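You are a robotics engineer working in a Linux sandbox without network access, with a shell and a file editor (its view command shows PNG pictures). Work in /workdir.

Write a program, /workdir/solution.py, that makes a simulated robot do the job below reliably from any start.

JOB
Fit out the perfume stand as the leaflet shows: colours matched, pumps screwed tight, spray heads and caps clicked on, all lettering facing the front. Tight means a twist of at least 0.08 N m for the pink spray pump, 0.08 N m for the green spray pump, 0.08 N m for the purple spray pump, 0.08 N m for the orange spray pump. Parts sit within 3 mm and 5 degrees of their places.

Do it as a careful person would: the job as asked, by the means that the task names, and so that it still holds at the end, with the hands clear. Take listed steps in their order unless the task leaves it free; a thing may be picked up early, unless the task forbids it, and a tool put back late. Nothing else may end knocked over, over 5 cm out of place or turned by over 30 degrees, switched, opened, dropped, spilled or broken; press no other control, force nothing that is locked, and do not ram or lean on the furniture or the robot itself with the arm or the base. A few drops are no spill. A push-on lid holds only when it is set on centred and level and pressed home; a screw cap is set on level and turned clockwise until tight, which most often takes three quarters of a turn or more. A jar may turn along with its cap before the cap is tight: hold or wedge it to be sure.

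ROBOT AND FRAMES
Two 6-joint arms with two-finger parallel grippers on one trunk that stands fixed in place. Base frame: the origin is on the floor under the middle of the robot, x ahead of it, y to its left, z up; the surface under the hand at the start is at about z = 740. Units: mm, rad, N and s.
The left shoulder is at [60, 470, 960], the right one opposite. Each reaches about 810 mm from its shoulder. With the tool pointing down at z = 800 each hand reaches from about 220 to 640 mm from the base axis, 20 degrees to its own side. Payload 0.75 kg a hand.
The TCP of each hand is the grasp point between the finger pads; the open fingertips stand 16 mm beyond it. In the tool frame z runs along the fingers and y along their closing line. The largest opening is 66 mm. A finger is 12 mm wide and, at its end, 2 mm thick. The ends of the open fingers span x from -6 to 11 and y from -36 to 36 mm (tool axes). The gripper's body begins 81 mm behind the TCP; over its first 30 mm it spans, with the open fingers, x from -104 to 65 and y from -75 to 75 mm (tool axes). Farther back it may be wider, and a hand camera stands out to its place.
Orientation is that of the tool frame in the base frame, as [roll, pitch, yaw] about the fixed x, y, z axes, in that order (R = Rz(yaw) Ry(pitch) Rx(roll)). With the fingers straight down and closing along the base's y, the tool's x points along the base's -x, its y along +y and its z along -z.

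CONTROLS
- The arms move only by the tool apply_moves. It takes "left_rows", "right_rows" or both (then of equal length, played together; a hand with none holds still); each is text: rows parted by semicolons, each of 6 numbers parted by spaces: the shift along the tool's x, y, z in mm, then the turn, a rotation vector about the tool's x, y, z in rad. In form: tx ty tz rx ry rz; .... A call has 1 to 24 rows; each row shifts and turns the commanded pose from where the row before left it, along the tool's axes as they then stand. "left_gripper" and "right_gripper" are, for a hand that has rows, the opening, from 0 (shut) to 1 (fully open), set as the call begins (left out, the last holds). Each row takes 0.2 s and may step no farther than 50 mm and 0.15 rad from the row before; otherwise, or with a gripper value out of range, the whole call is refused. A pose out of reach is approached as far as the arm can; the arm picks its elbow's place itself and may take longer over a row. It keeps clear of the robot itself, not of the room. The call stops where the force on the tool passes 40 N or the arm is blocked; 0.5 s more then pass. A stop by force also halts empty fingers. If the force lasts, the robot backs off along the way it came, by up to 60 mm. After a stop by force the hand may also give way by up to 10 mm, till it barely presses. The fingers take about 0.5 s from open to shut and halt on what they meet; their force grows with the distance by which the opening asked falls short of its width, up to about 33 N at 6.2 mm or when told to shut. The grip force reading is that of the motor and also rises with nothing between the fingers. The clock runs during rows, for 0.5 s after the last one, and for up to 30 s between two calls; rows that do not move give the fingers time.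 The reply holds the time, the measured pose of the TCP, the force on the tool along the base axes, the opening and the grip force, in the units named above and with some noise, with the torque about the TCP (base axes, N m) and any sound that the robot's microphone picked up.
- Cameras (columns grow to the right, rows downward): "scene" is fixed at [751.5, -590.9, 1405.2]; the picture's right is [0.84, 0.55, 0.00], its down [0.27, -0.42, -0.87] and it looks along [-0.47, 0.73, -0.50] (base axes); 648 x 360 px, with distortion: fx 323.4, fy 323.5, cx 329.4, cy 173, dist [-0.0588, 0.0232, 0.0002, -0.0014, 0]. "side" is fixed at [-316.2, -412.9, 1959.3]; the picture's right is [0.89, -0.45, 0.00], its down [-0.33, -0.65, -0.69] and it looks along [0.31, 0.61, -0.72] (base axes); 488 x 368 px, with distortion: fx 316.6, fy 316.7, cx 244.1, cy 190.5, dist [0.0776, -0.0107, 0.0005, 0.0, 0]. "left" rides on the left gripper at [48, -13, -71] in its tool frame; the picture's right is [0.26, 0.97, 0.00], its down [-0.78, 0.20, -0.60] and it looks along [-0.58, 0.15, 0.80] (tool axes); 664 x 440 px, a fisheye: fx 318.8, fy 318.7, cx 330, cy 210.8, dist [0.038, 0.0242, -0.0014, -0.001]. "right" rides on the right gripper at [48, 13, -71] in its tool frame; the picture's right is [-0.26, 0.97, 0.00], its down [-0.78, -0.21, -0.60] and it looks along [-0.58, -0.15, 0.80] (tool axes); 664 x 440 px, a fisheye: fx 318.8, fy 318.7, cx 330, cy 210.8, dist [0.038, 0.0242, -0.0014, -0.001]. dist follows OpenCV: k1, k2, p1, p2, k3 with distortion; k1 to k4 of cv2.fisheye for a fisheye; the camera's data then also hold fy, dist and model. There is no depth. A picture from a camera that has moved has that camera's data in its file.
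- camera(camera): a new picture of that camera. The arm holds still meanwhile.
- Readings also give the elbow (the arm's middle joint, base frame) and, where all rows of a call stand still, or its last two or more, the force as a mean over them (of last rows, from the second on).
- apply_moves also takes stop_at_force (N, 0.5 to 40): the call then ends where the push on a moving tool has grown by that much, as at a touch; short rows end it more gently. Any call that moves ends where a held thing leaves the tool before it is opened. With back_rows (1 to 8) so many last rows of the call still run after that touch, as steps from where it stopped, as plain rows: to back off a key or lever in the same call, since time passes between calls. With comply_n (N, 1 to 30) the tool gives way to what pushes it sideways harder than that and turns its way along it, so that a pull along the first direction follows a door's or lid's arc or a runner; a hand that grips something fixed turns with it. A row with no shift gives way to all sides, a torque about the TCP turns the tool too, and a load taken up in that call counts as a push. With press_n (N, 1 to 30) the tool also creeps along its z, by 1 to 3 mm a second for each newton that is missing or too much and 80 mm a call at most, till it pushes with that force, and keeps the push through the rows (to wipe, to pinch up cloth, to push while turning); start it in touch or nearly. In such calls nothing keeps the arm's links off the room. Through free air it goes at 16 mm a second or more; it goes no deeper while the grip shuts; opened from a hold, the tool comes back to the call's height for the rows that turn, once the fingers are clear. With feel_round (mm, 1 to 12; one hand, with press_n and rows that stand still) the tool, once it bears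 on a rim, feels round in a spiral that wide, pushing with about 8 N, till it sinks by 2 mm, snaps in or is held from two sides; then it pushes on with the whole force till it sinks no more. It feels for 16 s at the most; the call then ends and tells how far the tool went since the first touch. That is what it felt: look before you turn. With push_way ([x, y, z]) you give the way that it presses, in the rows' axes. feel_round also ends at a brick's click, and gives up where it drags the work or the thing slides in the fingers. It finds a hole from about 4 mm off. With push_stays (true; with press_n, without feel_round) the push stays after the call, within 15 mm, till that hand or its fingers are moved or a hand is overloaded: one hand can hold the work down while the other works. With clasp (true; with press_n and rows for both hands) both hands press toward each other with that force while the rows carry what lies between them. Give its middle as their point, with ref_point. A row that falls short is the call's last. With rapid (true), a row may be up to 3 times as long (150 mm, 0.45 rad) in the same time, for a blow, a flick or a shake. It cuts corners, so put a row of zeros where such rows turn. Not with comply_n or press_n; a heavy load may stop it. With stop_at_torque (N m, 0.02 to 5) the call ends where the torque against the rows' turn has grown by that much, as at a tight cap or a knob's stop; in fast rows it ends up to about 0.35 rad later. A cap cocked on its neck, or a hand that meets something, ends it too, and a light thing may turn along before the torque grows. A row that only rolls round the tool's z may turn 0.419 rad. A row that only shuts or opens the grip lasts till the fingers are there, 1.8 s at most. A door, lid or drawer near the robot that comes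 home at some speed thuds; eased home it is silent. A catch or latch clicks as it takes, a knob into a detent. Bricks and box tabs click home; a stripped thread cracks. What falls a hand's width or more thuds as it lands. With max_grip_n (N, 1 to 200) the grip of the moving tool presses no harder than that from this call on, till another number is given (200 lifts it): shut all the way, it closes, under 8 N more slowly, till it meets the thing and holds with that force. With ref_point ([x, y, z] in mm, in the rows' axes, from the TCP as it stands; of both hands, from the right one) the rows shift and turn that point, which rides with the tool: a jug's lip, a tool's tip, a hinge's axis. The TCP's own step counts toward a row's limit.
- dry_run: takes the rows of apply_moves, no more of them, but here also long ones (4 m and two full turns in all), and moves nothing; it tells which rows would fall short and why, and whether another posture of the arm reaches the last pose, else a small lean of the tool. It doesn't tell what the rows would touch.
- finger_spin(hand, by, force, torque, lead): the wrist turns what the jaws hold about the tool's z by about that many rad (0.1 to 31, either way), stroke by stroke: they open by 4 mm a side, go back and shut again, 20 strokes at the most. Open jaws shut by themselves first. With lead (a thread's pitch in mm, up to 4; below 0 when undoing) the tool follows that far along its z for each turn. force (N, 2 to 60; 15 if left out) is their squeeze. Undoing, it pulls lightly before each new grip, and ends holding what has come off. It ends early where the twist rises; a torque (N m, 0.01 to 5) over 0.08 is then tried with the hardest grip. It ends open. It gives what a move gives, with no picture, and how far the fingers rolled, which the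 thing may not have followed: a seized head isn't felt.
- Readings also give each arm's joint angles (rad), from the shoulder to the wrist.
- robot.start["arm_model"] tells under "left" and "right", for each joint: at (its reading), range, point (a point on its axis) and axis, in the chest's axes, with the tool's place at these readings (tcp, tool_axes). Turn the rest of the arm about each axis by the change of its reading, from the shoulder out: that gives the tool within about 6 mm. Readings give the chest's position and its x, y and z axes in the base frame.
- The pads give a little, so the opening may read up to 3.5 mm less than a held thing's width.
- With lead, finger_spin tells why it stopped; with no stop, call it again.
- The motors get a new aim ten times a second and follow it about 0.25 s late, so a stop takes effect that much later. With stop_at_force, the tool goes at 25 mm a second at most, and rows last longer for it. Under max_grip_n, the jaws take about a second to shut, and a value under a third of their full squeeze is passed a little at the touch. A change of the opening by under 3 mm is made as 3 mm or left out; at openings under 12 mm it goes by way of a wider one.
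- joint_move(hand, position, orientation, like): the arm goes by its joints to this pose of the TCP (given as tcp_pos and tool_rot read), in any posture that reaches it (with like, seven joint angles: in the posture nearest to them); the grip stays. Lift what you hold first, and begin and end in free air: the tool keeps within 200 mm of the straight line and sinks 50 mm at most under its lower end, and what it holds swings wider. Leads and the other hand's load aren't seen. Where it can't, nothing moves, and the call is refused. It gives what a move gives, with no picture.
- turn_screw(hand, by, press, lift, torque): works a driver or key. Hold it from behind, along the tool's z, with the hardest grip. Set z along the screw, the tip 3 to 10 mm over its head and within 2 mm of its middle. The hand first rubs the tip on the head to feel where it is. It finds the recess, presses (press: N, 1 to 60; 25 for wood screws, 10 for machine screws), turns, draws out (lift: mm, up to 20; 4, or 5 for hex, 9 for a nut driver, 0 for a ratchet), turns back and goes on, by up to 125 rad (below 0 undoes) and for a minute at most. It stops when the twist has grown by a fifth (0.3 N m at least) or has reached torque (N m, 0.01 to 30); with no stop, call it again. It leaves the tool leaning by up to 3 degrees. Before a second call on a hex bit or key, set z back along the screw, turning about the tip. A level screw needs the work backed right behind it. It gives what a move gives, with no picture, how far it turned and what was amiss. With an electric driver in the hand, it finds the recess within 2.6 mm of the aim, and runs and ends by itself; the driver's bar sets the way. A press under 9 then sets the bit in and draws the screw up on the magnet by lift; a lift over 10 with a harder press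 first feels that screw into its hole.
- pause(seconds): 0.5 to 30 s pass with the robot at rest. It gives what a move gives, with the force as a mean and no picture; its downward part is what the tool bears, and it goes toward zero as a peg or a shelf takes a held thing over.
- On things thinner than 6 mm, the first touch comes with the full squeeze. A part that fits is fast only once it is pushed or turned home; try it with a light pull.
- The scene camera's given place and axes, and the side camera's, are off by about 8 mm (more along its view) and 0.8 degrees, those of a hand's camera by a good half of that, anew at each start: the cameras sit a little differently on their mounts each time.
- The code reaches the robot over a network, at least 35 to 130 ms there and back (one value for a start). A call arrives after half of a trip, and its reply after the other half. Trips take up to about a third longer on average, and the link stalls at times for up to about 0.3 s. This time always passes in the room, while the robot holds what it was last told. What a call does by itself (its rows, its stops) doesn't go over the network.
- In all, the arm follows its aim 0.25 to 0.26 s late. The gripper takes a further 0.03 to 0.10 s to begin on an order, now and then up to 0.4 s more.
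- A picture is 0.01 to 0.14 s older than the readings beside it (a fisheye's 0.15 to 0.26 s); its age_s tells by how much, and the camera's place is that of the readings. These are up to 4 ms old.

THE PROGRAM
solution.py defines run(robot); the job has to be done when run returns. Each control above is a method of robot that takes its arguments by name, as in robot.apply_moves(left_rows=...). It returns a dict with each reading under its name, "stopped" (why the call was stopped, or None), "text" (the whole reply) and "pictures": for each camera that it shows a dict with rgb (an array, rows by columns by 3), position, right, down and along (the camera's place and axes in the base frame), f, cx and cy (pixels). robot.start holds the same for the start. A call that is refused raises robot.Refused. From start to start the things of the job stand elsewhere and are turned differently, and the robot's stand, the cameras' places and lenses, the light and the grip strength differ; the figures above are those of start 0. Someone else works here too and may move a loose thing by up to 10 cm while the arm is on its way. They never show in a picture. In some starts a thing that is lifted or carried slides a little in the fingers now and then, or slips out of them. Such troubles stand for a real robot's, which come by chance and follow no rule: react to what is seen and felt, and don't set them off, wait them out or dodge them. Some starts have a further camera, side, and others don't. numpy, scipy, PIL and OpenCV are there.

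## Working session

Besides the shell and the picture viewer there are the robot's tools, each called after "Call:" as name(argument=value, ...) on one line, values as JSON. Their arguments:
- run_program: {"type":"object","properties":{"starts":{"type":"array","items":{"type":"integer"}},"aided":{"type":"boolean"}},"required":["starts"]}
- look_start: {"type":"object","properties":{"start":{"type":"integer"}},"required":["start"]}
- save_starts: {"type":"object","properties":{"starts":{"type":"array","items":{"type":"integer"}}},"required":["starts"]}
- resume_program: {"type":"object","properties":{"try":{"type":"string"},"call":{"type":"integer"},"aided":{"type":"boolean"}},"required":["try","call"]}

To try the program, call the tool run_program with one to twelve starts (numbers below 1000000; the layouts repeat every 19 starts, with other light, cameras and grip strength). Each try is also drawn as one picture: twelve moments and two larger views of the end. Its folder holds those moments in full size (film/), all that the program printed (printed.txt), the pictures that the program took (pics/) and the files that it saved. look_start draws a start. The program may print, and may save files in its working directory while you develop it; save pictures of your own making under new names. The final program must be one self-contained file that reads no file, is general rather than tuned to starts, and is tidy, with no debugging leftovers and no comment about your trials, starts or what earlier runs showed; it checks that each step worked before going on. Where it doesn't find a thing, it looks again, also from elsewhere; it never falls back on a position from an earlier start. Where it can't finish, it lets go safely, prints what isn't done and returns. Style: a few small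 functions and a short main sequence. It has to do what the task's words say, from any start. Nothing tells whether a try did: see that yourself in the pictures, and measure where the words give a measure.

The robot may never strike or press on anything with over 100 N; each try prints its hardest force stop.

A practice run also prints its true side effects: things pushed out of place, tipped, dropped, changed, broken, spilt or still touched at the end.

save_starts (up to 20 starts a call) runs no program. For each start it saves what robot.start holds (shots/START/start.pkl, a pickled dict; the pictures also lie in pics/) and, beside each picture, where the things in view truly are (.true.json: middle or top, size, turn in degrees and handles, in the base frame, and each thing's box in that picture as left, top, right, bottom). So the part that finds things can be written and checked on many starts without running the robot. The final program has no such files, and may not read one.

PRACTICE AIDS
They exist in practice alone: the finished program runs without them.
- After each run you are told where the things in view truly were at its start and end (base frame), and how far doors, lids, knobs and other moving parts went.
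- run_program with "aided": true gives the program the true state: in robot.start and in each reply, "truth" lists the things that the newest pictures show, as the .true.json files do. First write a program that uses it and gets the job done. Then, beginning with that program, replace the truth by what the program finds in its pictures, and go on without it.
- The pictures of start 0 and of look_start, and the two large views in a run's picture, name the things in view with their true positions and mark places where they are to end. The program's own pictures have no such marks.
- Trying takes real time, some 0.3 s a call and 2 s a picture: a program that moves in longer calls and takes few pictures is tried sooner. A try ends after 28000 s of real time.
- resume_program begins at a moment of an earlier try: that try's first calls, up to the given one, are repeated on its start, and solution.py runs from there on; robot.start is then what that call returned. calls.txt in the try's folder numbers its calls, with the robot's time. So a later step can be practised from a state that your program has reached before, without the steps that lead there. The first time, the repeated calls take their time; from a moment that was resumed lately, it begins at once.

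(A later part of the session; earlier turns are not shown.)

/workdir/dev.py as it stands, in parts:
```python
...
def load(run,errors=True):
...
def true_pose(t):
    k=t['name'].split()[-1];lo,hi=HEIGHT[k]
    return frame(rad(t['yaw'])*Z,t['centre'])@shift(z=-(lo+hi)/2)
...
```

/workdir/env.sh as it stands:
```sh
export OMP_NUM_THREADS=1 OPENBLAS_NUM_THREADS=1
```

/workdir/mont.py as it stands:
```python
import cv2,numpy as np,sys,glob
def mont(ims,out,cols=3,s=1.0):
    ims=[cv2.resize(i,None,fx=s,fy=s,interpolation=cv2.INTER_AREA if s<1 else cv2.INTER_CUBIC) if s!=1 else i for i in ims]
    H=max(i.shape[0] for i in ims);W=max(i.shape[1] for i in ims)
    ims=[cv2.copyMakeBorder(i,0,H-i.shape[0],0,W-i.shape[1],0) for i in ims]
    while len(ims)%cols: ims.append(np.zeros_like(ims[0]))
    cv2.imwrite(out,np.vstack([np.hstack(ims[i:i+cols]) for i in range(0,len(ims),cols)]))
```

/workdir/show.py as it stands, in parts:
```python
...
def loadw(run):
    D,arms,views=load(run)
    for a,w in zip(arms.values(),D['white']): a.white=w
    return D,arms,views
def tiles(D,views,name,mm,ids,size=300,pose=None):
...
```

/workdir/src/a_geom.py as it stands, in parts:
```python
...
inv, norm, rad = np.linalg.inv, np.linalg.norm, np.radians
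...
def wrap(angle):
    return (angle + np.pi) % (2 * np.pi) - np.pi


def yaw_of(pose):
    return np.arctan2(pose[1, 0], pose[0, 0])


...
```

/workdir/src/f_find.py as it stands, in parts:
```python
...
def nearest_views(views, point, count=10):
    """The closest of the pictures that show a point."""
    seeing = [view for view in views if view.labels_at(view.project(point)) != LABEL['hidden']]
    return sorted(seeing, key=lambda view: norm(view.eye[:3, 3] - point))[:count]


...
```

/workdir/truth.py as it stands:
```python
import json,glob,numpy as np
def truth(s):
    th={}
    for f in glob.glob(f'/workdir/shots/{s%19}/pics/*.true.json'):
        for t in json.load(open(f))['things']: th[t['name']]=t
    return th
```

View /workdir/v/show.png

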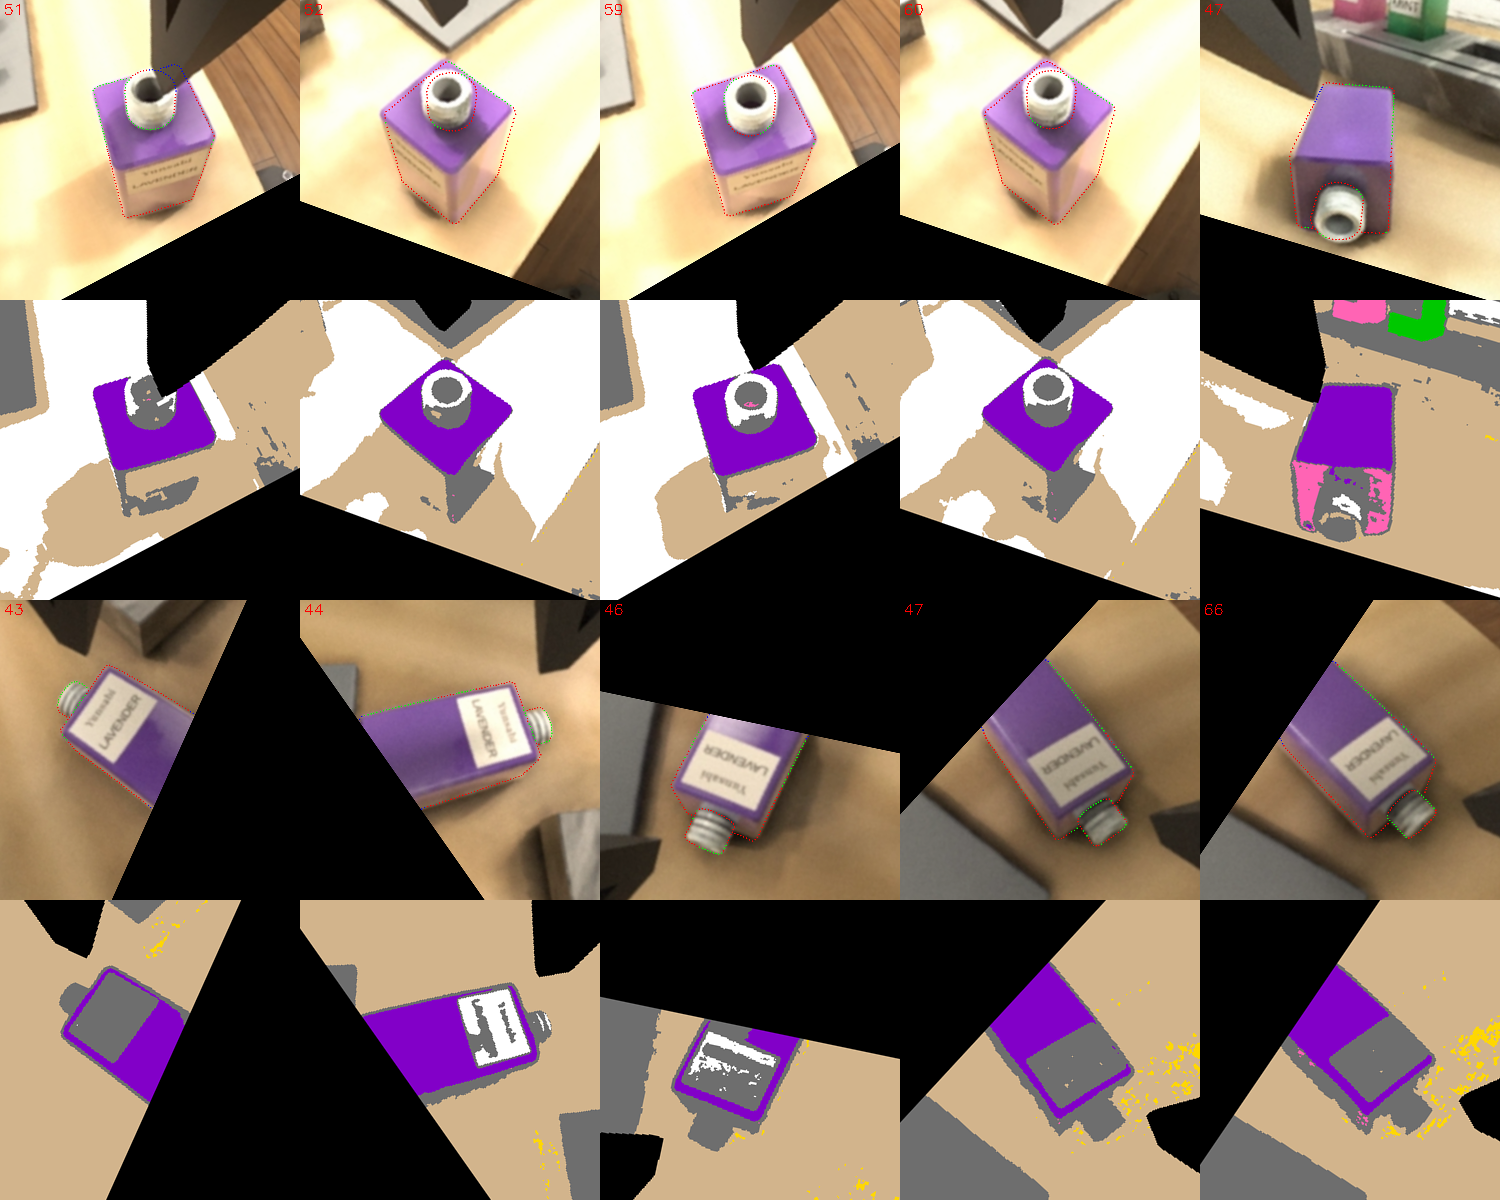

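```bash
cd /workdir && for s in 41 ; do echo == $s; grep -v -E ' (hold|stand|grip|push) ' runs/018_start$s/trace.txt | grep -v -E 'identify .* (pump|head|cap|plate)' | awk '/TRANSFER orange/{f=1} /TRANSFER pink pump/{f=0} f || /identify/' | cut -c1-200; done; for s in 40 43 52 56; do echo == $s; grep -v -E ' (glide|lead|hold|stand|grip|push) ' runs/018_start$s/trace.txt | grep -v -E 'identify .* (pump|head|cap|plate)' | cut -c1-200; done
```

```text
== 41
c59 t107 v28 identify pink bottle ([480.81 288.79 740.77] [-0. -0.  1.]) [ 0.    0.   -2.35 -7.17]
c59 t107 v28 identify green bottle ([268.29 274.03 748.79] [0. 0. 1.]) [ 2.83  0.   -0.57 -3.57]
c59 t107 v28 identify purple bottle ([393.79 191.   747.96] [-0. -0.  1.]) [ 4.84 -8.16  0.    0.  ]
c59 t107 v28 identify orange bottle ([260.89 135.58 756.6 ] [-0.37 -0.93  0.02]) [  0.    -2.95 -11.2   -0.33]
c183 t294 v54 TRANSFER orange bottle left lean [0.95 0.  ] False [435.   69.1 755.9]
c187 t301 v56 locate orange bottle [-1.52 -0.9  -4.93] [-2.04 -1.28  0.97] [0.7]
c189 t305 v56 lead [-1.12 -3.06 11.75]
c190 t306 v56 glide [ 3.34  4.28 -6.68] [-0.24 -1.12  0.26]
c191 t307 v56 glide [ 0.22  1.2  -3.44] [ 0.15 -0.72  3.26]
c192 t308 v56 glide [-0.18  0.84 -5.03] [ 0.15 -0.62  5.06]
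c192 t308 v56 TROUBLE the left hand did not get to its place 
c195 t312 v56 TROUBLE no hand can take it there 
c198 t317 v56 TROUBLE no hand can take it there 
c201 t322 v56 TROUBLE no hand can take it there 
c204 t326 v56 TROUBLE no hand can take it there 
c207 t331 v56 TROUBLE no hand can take it there 
c210 t336 v56 TROUBLE no hand can take it there 
c213 t341 v56 TROUBLE no hand can take it there 
c216 t345 v56 plan 1.70
== 40
c59 t103 v28 identify pink bottle ([641.17 317.15 740.79] [-0.  0.  1.]) [ 9.25  0.    0.   -1.16]
c59 t103 v28 identify green bottle ([370.02 371.75 760.5 ] [ 0.21  0.98 -0.05]) [ 0.43 -2.37 -0.25  0.  ]
c59 t103 v28 identify purple bottle ([542.13 227.6  748.42] [ 0. -0.  1.]) [11.06 -4.42  0.   -0.32]
c59 t103 v28 identify orange bottle ([444.91 217.33 748.56] [ 0. -0.  1.]) [ 6.6   0.    0.   -2.87]
c59 t103 v28 SURVEYED 36 cpu 41.87
c59 t103 v28 plan 7.70
c59 t103 v28 TRANSFER pink bottle left lean [10.11 10.  ] False [305.  40. 740.]
c65 t148 v30 locate pink bottle [-0.32 -0.99  0.52] [ 0.06 -0.09  1.01] [0.8]
c86 t184 v31 plan 1.70
c86 t184 v31 TRANSFER pink bottle right lean [ 9.69 10.  ] True [476.52 -33.25 750.  ]
c91 t195 v33 locate pink bottle [ 0.18 -1.16  1.2 ] [ 0.12  0.13 -0.04] [0.48]
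c150 t256 v43 stack pink bottle [-0.15 -1.51  2.53] 0.80 0.80 184
c153 t264 v44 inspect green bottle True [ 1.43 -3.26 -0.25  0.  ]
c153 t264 v44 plan 11.30
c153 t264 v44 TRANSFER green bottle left lean [43.11 50.  ] False [280. 475. 740.]
c158 t274 v46 locate green bottle [ 0.36 -0.28 -5.14] [ 1.94 -1.89 -0.99] [0.58]
c178 t300 v47 plan 2.60
c178 t300 v47 TRANSFER green bottle left lean [15.25 15.  ] True [481.58  22.91 749.88]
c182 t305 v49 locate green bottle [-0.05 -0.48 -0.53] [-0.09 -0.    0.43] [0.74]
c209 t339 v53 stack green bottle [-0.38 -0.14  3.5 ] 0.88 0.88 170
c209 t339 v53 plan 1.20
c209 t339 v53 TRANSFER purple bottle left lean [0.06 0.  ] True [487.18  80.07 749.93]
c214 t348 v55 locate purple bottle [-0.3  -0.42  0.27] [-0.04  0.04 -1.08] [0.62]
c242 t382 v59 stack purple bottle [-0.72  0.4   4.23] 0.67 0.67 175
c242 t382 v59 plan 0.60
c242 t382 v59 TRANSFER orange bottle left lean [0.08 0.  ] True [492.26 137.33 749.31]
c246 t388 v61 locate orange bottle [-0.28  0.03 -0.51] [-0.04 -0.07 -1.49] [0.66]
c275 t421 v66 TIME UP
c275 t421 v66 END cpu 50.42 (orange bottle pink pump green pump purple pump orange pump pink head green head purple head orange head pink cap green cap purple cap orange cap gold plate)
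== 43
c59 t108 v28 identify pink bottle ([451.63 364.56 758.16] [ 0.99  0.16 -0.02]) [ 0.    0.   -5.14 -3.72]
c59 t108 v28 identify green bottle ([276.98 342.81 748.88] [-0. -0.  1.]) [ 0.49 -3.64  0.    0.  ]
c59 t108 v28 identify purple bottle ([421.69 236.26 748.09] [ 0. -0.  1.]) [  0.    -1.47 -11.7   -0.26]
c59 t108 v28 identify orange bottle ([288.88 219.75 756.97] [-0.4  -0.92  0.01]) [  0.    -3.22 -10.77  -0.37]
c59 t108 v28 SURVEYED 27 cpu 42.03
c59 t108 v28 inspect pink bottle False [ 0.    0.   -5.14 -3.72]
c61 t143 v29 inspect pink bottle True [ 0.   -1.   -6.14 -3.72]
c61 t143 v29 plan 15.50
c61 t143 v29 TRANSFER pink bottle left lean [1.11 0.  ] False [464.55 459.8  755.9 ]
c65 t150 v31 locate pink bottle [ 0.21  0.42 -1.73] [ 0.38 -0.92  0.42] [0.6]
c84 t178 v32 plan 8.70
c84 t178 v32 TRANSFER pink bottle left lean [40.2 50. ] False [335. 420. 740.]
c88 t184 v34 locate pink bottle [ 0.11 -0.06 -0.04] [-0.21  0.41  0.21] [0.67]
c106 t210 v35 plan 0.30
c106 t210 v35 TRANSFER pink bottle left lean [0.71 0.  ] True [381.54 128.51 750.  ]
c110 t216 v37 locate pink bottle [ 0.08 -0.96  0.05] [-0.02 -0.08 -0.14] [0.56]
c136 t247 v41 stack pink bottle [-0.02  0.55  0.88] 0.83 0.83 178
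c138 t252 v42 inspect green bottle True [ 1.49 -3.64  0.    0.  ]
c138 t252 v42 plan 0.30
c138 t252 v42 TRANSFER green bottle left lean [0.04 0.  ] True [376.78  72.28 750.66]
c142 t257 v44 locate green bottle [-0.19  1.06  0.71] [-0.05 -0.   -1.99] [0.61]
c196 t317 v54 stack green bottle [0.47 1.63 2.06] 0.74 0.74 178
c198 t321 v55 inspect purple bottle True [  0.    -1.47 -11.7   -0.26]
c201 t331 v56 inspect purple bottle True [  0.    -1.47 -11.7   -1.26]
c201 t331 v56 plan 0.60
c201 t331 v56 TRANSFER purple bottle left lean [0.1 0. ] True [372.5   15.48 750.56]
c206 t340 v58 locate purple bottle [-0.99  0.09  1.27] [-0.07  0.03 -1.36] [0.59]
c235 t374 v62 stack purple bottle [ 0.14 -0.01  2.72] 0.83 0.83 183
c235 t374 v62 inspect orange bottle False [  0.    -3.22 -10.77  -0.37]
c237 t379 v63 inspect orange bottle True [  0.    -3.22 -10.67  -1.37]
c237 t379 v63 plan 15.40
c237 t379 v63 TRANSFER orange bottle left lean [0.48 0.  ] False [420.9 485.  755.9]
c241 t386 v65 locate orange bottle [-0.21  0.58 -0.66] [-0.11  1.39 -0.25] [0.6]
c259 t410 v66 plan 9.30
c259 t410 v66 TRANSFER orange bottle left lean [38.91 50.  ] False [245. -40. 740.]
c263 t417 v68 locate orange bottle [ 0.34 -0.59 -0.67] [1.22 0.94 0.5 ] [0.45]
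c265 t421 v68 TIME UP
c265 t421 v68 END cpu 51.77 (orange bottle pink pump green pump purple pump orange pump pink head green head purple head orange head pink cap green cap purple cap orange cap gold plate)
== 52
c59 t101 v28 identify pink bottle ([573.6  121.93 740.74] [-0. -0.  1.]) [  0.     0.    -2.32 -11.7 ]
c59 t101 v28 identify green bottle ([458.51 348.57 755.59] [-0.4   0.92  0.03]) [ 5.53  0.    0.   -1.7 ]
c59 t101 v28 identify purple bottle ([662.86 285.36 740.75] [-0. -0.  1.]) [ 0.    0.   -7.28 -0.42]
c59 t101 v28 identify orange bottle ([417.08 222.02 749.  ] [-0.  0.  1.]) [ 0.    0.   -4.67 -5.38]
c59 t101 v28 SURVEYED 41 cpu 43.25
c62 t139 v29 inspect pink bottle True [  0.    -2.32 -11.7   -1.  ]
c62 t139 v29 plan 4.30
c62 t139 v29 TRANSFER pink bottle left lean [ 9.98 10.  ] True [445.05  73.95 750.  ]
c67 t148 v31 locate pink bottle [-0.09 -0.86 -0.37] [-0.   -0.03 -0.33] [0.53]
c94 t180 v35 stack pink bottle [ 0.21 -0.8   4.49] 0.59 0.59 175
c94 t180 v35 plan 7.90
c94 t180 v35 TRANSFER green bottle left lean [39.06 50.  ] True [456.27  18.07 749.64]
c99 t192 v37 locate green bottle [-1.64 -0.67  0.36] [-3.93  5.98 -0.6 ] [0.53]
c143 t245 v44 stack green bottle [ 1.4  -0.39  2.87] 0.71 0.71 173
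c145 t251 v45 inspect purple bottle True [ 0.    0.   -7.28 -0.42]
c147 t255 v46 inspect purple bottle True [ 0.    0.   -7.28 -0.42]
c149 t260 v47 inspect purple bottle True [ 0.    0.   -7.08 -0.42]
c149 t260 v47 plan 8.50
c149 t260 v47 TRANSFER purple bottle left lean [20.03 20.  ] False [300. -40. 740.]
c153 t266 v49 locate purple bottle [ 0.78 -0.3  -1.04] [ 0.   -0.05  3.33] [0.57]
c175 t298 v51 inspect purple bottle True [ 0.    0.   -8.08 -0.42]
c177 t302 v52 inspect purple bottle True [ 0.   -0.18 -8.08 -0.42]
c180 t308 v53 inspect purple bottle True [ 0.   -0.18 -8.08 -0.42]
c180 t308 v53 plan 1.90
c180 t308 v53 TRANSFER purple bottle right lean [10.42 10.  ] True [466.92 -37.73 749.64]
c186 t322 v55 locate purple bottle [-1.22 -1.97 -3.09] [0.08 0.   0.6 ] [0.74]
c212 t354 v59 stack purple bottle [-0.5  -0.49  3.41] 0.78 0.78 168
c214 t358 v60 inspect purple bottle True [ 1.   -0.18 -8.08 -0.42]
c218 t371 v61 inspect orange bottle True [ 0.   -4.67 -5.38 -1.  ]
c218 t371 v61 plan 4.70
c218 t371 v61 TRANSFER orange bottle left lean [0.02 0.  ] False [280.   0. 740.]
c222 t378 v63 locate orange bottle [-0.32  0.82  0.07] [ 0.01  0.04 -0.  ] [0.59]
c240 t400 v64 plan 0.50
c240 t400 v64 TRANSFER orange bottle right lean [0.39 0.  ] True [479.05 -93.8  748.7 ]
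c245 t411 v66 locate orange bottle [-0.24 -1.43 -2.11] [ 0.06 -0.02 -0.41] [0.59]
c253 t423 v66 TIME UP
c253 t423 v66 END cpu 54.07 (orange bottle pink pump green pump purple pump orange pump pink head green head purple head orange head pink cap green cap purple cap orange cap gold plate)
== 56
c60 t108 v28 identify pink bottle ([484.52  77.8  739.83] [ 0. -0.  1.]) [ 0.    0.   -5.31 -6.46]
c60 t108 v28 identify green bottle ([344.79 115.75 755.1 ] [-0.15 -0.99  0.01]) [ 1.89  0.    0.   -7.68]
c60 t108 v28 identify purple bottle ([489.98 267.73 756.65] [ 0.94  0.34 -0.01]) [ 5.35 -0.82  0.    0.  ]
c60 t108 v28 identify orange bottle ([347.82 236.68 748.04] [-0.  0.  1.]) [ 0.   -0.57 -3.12 -2.28]
c98 t208 v45 SURVEYED 34 cpu 45.40
c138 t280 v63 inspect pink bottle True [ 0.   -5.31 -7.46 -1.  ]
c138 t280 v63 plan 5.80
c138 t280 v63 TRANSFER pink bottle right lean [40. 40.] True [ 430.47 -126.54  750.  ]
c144 t298 v65 locate pink bottle [-0.93 -0.78  1.53] [ 0.08  0.   -0.89] [0.62]
c172 t332 v69 stack pink bottle [ 0.57 -0.3   2.6 ] 0.83 0.83 160
c209 t397 v86 plan 10.00
c209 t397 v86 TRANSFER green bottle right lean [29.47 60.  ] False [ 530. -425.  740.]
c214 t409 v88 locate green bottle [ 0.19 -0.49  1.6 ] [ 0.32  1.76 -0.19] [0.54]
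c222 t425 v88 TIME UP
c222 t425 v88 END cpu 56.56 (green bottle purple bottle orange bottle pink pump green pump purple pump orange pump pink head green head purple head orange head pink cap green cap purple cap orange cap
```

```bash
cd /workdir && . ./env.sh && cat > t42.py <<'E'
from dev import *
for run in sorted(glob.glob('runs/%s_*'%sys.argv[1])):
    D=pickle.load(open(run+'/dev.pkl','rb'));n=int(run.split('start')[1]);T={t['name']:t for t in D['start'].get('truth',[])} or truth(n%19)
    T={**truth(n%19),**T}
    t=T['tester stand'];S=D['stand']
    print(n,n%19,'stand',t['centre'],t['yaw'],'err',S[:2,3]-t['centre'][:2],'%.2f'%np.degrees(wrap(yaw_of(S)-rad(t['yaw']))))
    for e in D['errors']: print('    q',np.degrees(e[:6]),'base',e[6:9],'cam',e[9:12],np.degrees(e[12:15]),'%.4f'%e[15])
    print('    missing:',[x[3][1] for x in D['log'] if x[0]!='DBG' and x[3][0]=='identify' and x[3][2] is None])
E
timeout 200 python t42.py 018
```

```text
38 0 stand [395.0, 93.0, 755.0] 110.0 err [-0.65  0.83] -0.15
    q [ 0.91 -0.13  0.31 -1.95  0.44 -1.42] base [0.06 0.45 1.98] cam [-0.63 -5.07  0.4 ] [-0.23  0.03  0.19] -0.0020
    q [ 0.02  0.01  0.05  0.52 -0.45  0.81] base [-0.06 -0.45  0.38] cam [0.11 1.11 8.38] [-0.52  0.09  0.08] -0.0067
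    missing: []
39 1 stand [416.0, 142.0, 755.0] -108.0 err [ 1.53 -0.16] -0.62
    q [ 0.21 -0.59 -0.17 -1.43 -0.15 -1.56] base [-0.08  2.7  -3.5 ] cam [-4.46 -0.43  2.61] [-0.24 -0.05 -0.16] -0.0026
    q [-1.58 -0.28  0.37  4.41  0.01  2.55] base [ 0.08 -2.7   1.98] cam [ 5.22 -1.89 -5.5 ] [0.06 0.88 0.4 ] -0.0041
    missing: []
40 2 stand [498.0, 52.0, 755.0] 85.0 err [-2.64 -1.13] -0.29
    q [-0.78 -0.54  0.39  1.61 -0.04 -1.95] base [-0.01 -0.54 -2.16] cam [0.85 1.87 1.84] [-0.14 -0.65  0.46] -0.0022
    q [ 0.62  0.01  0.77 -2.39 -0.14  1.71] base [0.01 0.54 3.1 ] cam [-1.96 -0.54  8.77] [-0.76  0.32 -0.02] -0.0025
    missing: []
41 3 stand [323.0, -9.0, 755.0] -113.0 err [0.32 0.54] -0.43
    q [-0.16 -0.21  0.19  0.71 -0.03 -0.64] base [-0.05  0.99 -0.36] cam [ 3.73 -0.4  13.16] [-0.38  0.24  0.87] -0.0030
    q [-0.64  0.08 -0.19  2.29 -0.06 -2.6 ] base [ 0.05 -0.99  0.6 ] cam [-0.12 -0.23 -9.66] [-0.18 -0.1   0.72] -0.0063
    missing: []
43 5 stand [367.0, 44.0, 755.0] -95.0 err [-3.14  0.14] 0.50
    q [ 0.21 -0.11  0.34 -0.49  0.53  1.09] base [0.01 0.48 2.02] cam [ 0.73 -1.22  2.18] [-0.13 -0.59 -0.19] 0.0027
    q [-0.12  0.36 -0.02  0.36  0.61 -1.68] base [-0.01 -0.48  1.71] cam [-2.03  3.44  1.56] [-0.12 -0.5   0.07] -0.0062
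    missing: []
47 9 stand [475.0, 56.0, 755.0] -98.0 err [-2.88  4.19] 0.14
    q [ 0.4  -0.28  0.37  0.5   1.49 -3.14] base [ 0.05  1.23 -0.87] cam [-2.25 -2.88  8.07] [-0.24  0.37 -0.35] -0.0010
    q [ 0.37 -0.45  0.3   0.84 -0.88  2.36] base [-0.05 -1.23 -1.  ] cam [ 1.61  1.   -0.19] [-0.4   0.23  0.3 ] -0.0032
    missing: []
48 10 stand [316.0, 55.0, 755.0] -140.0 err [ 2.21 -2.25] 0.10
    q [-0.65 -0.07  0.11  1.03 -1.65  3.24] base [-0.01  0.26 -0.71] cam [ 0.34 -3.64 -3.9 ] [-0.16  0.11  0.13] -0.0033
    q [ 0.54 -0.23  0.16 -2.29 -0.51  0.93] base [ 0.01 -0.26 -1.99] cam [ 1.89 -0.02  0.77] [-0.09  0.42  0.42] -0.0004
    missing: ['gold plate', 'gold plate']
49 11 stand [452.0, 92.0, 755.0] 102.0 err [2.33 6.08] 0.92
    q [ 0.87 -0.08  0.02 -0.02  1.13  2.12] base [0.09 0.34 0.16] cam [6.96 0.46 5.8 ] [0.01 0.1  0.54] -0.0039
    q [ 0.6  -0.17 -0.45  0.59 -1.98  1.89] base [-0.09 -0.34 -3.45] cam [0.94 2.67 1.99] [-0.08 -0.26 -0.07] -0.0014
    missing: ['purple bottle']
52 14 stand [456.0, -10.0, 755.0] -79.0 err [-4.68 -2.02] 0.50
    q [ 0.46 -0.14  0.76 -1.92  0.77 -0.25] base [0.09 1.36 3.81] cam [-3.16  0.17  2.7 ] [-0.35  0.12  0.13] -0.0017
    q [ 1.   -0.34 -0.06 -2.81  1.51  1.76] base [-0.09 -1.36 -4.05] cam [-5.31 -2.23 -1.43] [-0.57  0.25 -0.05] -0.0052
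    missing: []
56 18 stand [344.0, -81.0, 755.0] 159.0 err [10.94 -4.  ] -0.48
    q [ 1.31 -0.65  0.24 -4.67 -2.73 -0.29] base [0.04 1.92 0.18] cam [ 1.02 -3.06 -6.99] [-0.16 -0.04 -0.11] 0.0001
    q [-0.71 -0.04 -0.    0.5  -1.86  2.77] base [-0.04 -1.92  1.5 ] cam [ 2.46 -1.73 -3.13] [-0.79 -0.25 -0.2 ] -0.0000
    missing: ['gold plate', 'gold plate', 'gold plate', 'gold plate', 'gold plate', 'gold plate']
```

```bash
cd /workdir && . ./env.sh && cat > t43.py <<'E'
from show import *
rows=[]
for run in ('018_start48','018_start56'):
    D,arms,views=loadw(run);n=int(run.split('start')[1]);t=truth(n%19)['name plate'];print(t)
    P=true_pose({**t,'name':'plate'});near=nearest_views(views[:28],P[:3,3]+11*Z,6)
    rows.append(tiles(D,views,'gold plate',90,[v.index for v in near],250,P))
    print([x for x in D['log'] if x[0]=='DBG'][0][1][:40])
W=max(r.shape[1] for r in rows)
cv2.imwrite('v/show.png',np.vstack([np.pad(r,((0,0),(0,W-r.shape[1]),(0,0))) for r in rows]))
E
timeout 200 python t43.py
```

```text
{'name': 'name plate', 'centre': [209.0, 286.0, 760.0], 'size': [120.0, 3.0, 22.0], 'yaw': -92.0, 'tilt': 0, 'foot_top_z': [749.0, 771.0], 'box': [432, -127, 565, -57]}
[(np.int64(546), 2323, np.float64(398.86797416607453)), ('pink bottle', np.float64(0.81), 8), ('pink cap', np.float64(0.78), 8), ('pink pump', np.float64(0.82), 8), ('pink head', np.float64(0.58), 7), ('green bottle', np.float64(0.75), 8), ('green cap', np.float64(0.86), 8), ('green pump', np.float64(0.77), 8), ('green head', np.float64(0.85), 8), ('purple bottle', np.float64(0.65), 8), ('purple cap', np.float64(0.72), 8), ('purple pump', np.float64(0.59), 8), ('purple head', np.float64(0.76), 8), ('gold plate', np.float64(0.37), 8), ('gold plate', np.float64(0.13), 8), ('orange bottle', np.float64(0.75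), 8), ('orange cap', np.float64(0.88), 8), ('orange pump', np.float64(0.82), 8), ('orange head', np.float64(0.89), 8)]
{'name': 'name plate', 'centre': [263.0, 215.0, 760.0], 'size': [120.0, 3.0, 22.0], 'yaw': -95.0, 'tilt': 0, 'foot_top_z': [749.0, 771.0], 'box': [472, 90, 551, 136]}
[(np.int64(381), 1602, np.float64(387.2499837244201)), ('gold plate', np.float64(0.41), 7), ('gold plate', np.float64(0.11), 8), ('pink bottle', np.float64(0.78), 8), ('pink cap', np.float64(0.8), 8), ('pink pump', np.float64(0.67), 8), ('pink head', np.float64(0.61), 8), ('orange bottle', np.float64(0.79), 8), ('orange cap', np.float64(0.9), 8), ('orange pump', np.float64(0.61), 8), ('orange head', np.float64(0.72), 8), ('green bottle', np.float64(0.69), 8), ('green cap', np.float64(0.91), 8), ('green pump', np.float64(0.77), 8), ('green head', np.float64(0.9), 8), ('purple bottle', np.float64(0.55), 8), ('purple cap', np.float64(0.79), 8), ('purple pump', np.float64(0.74), 8), ('purple head', np.float64(0.92), 8)]
```

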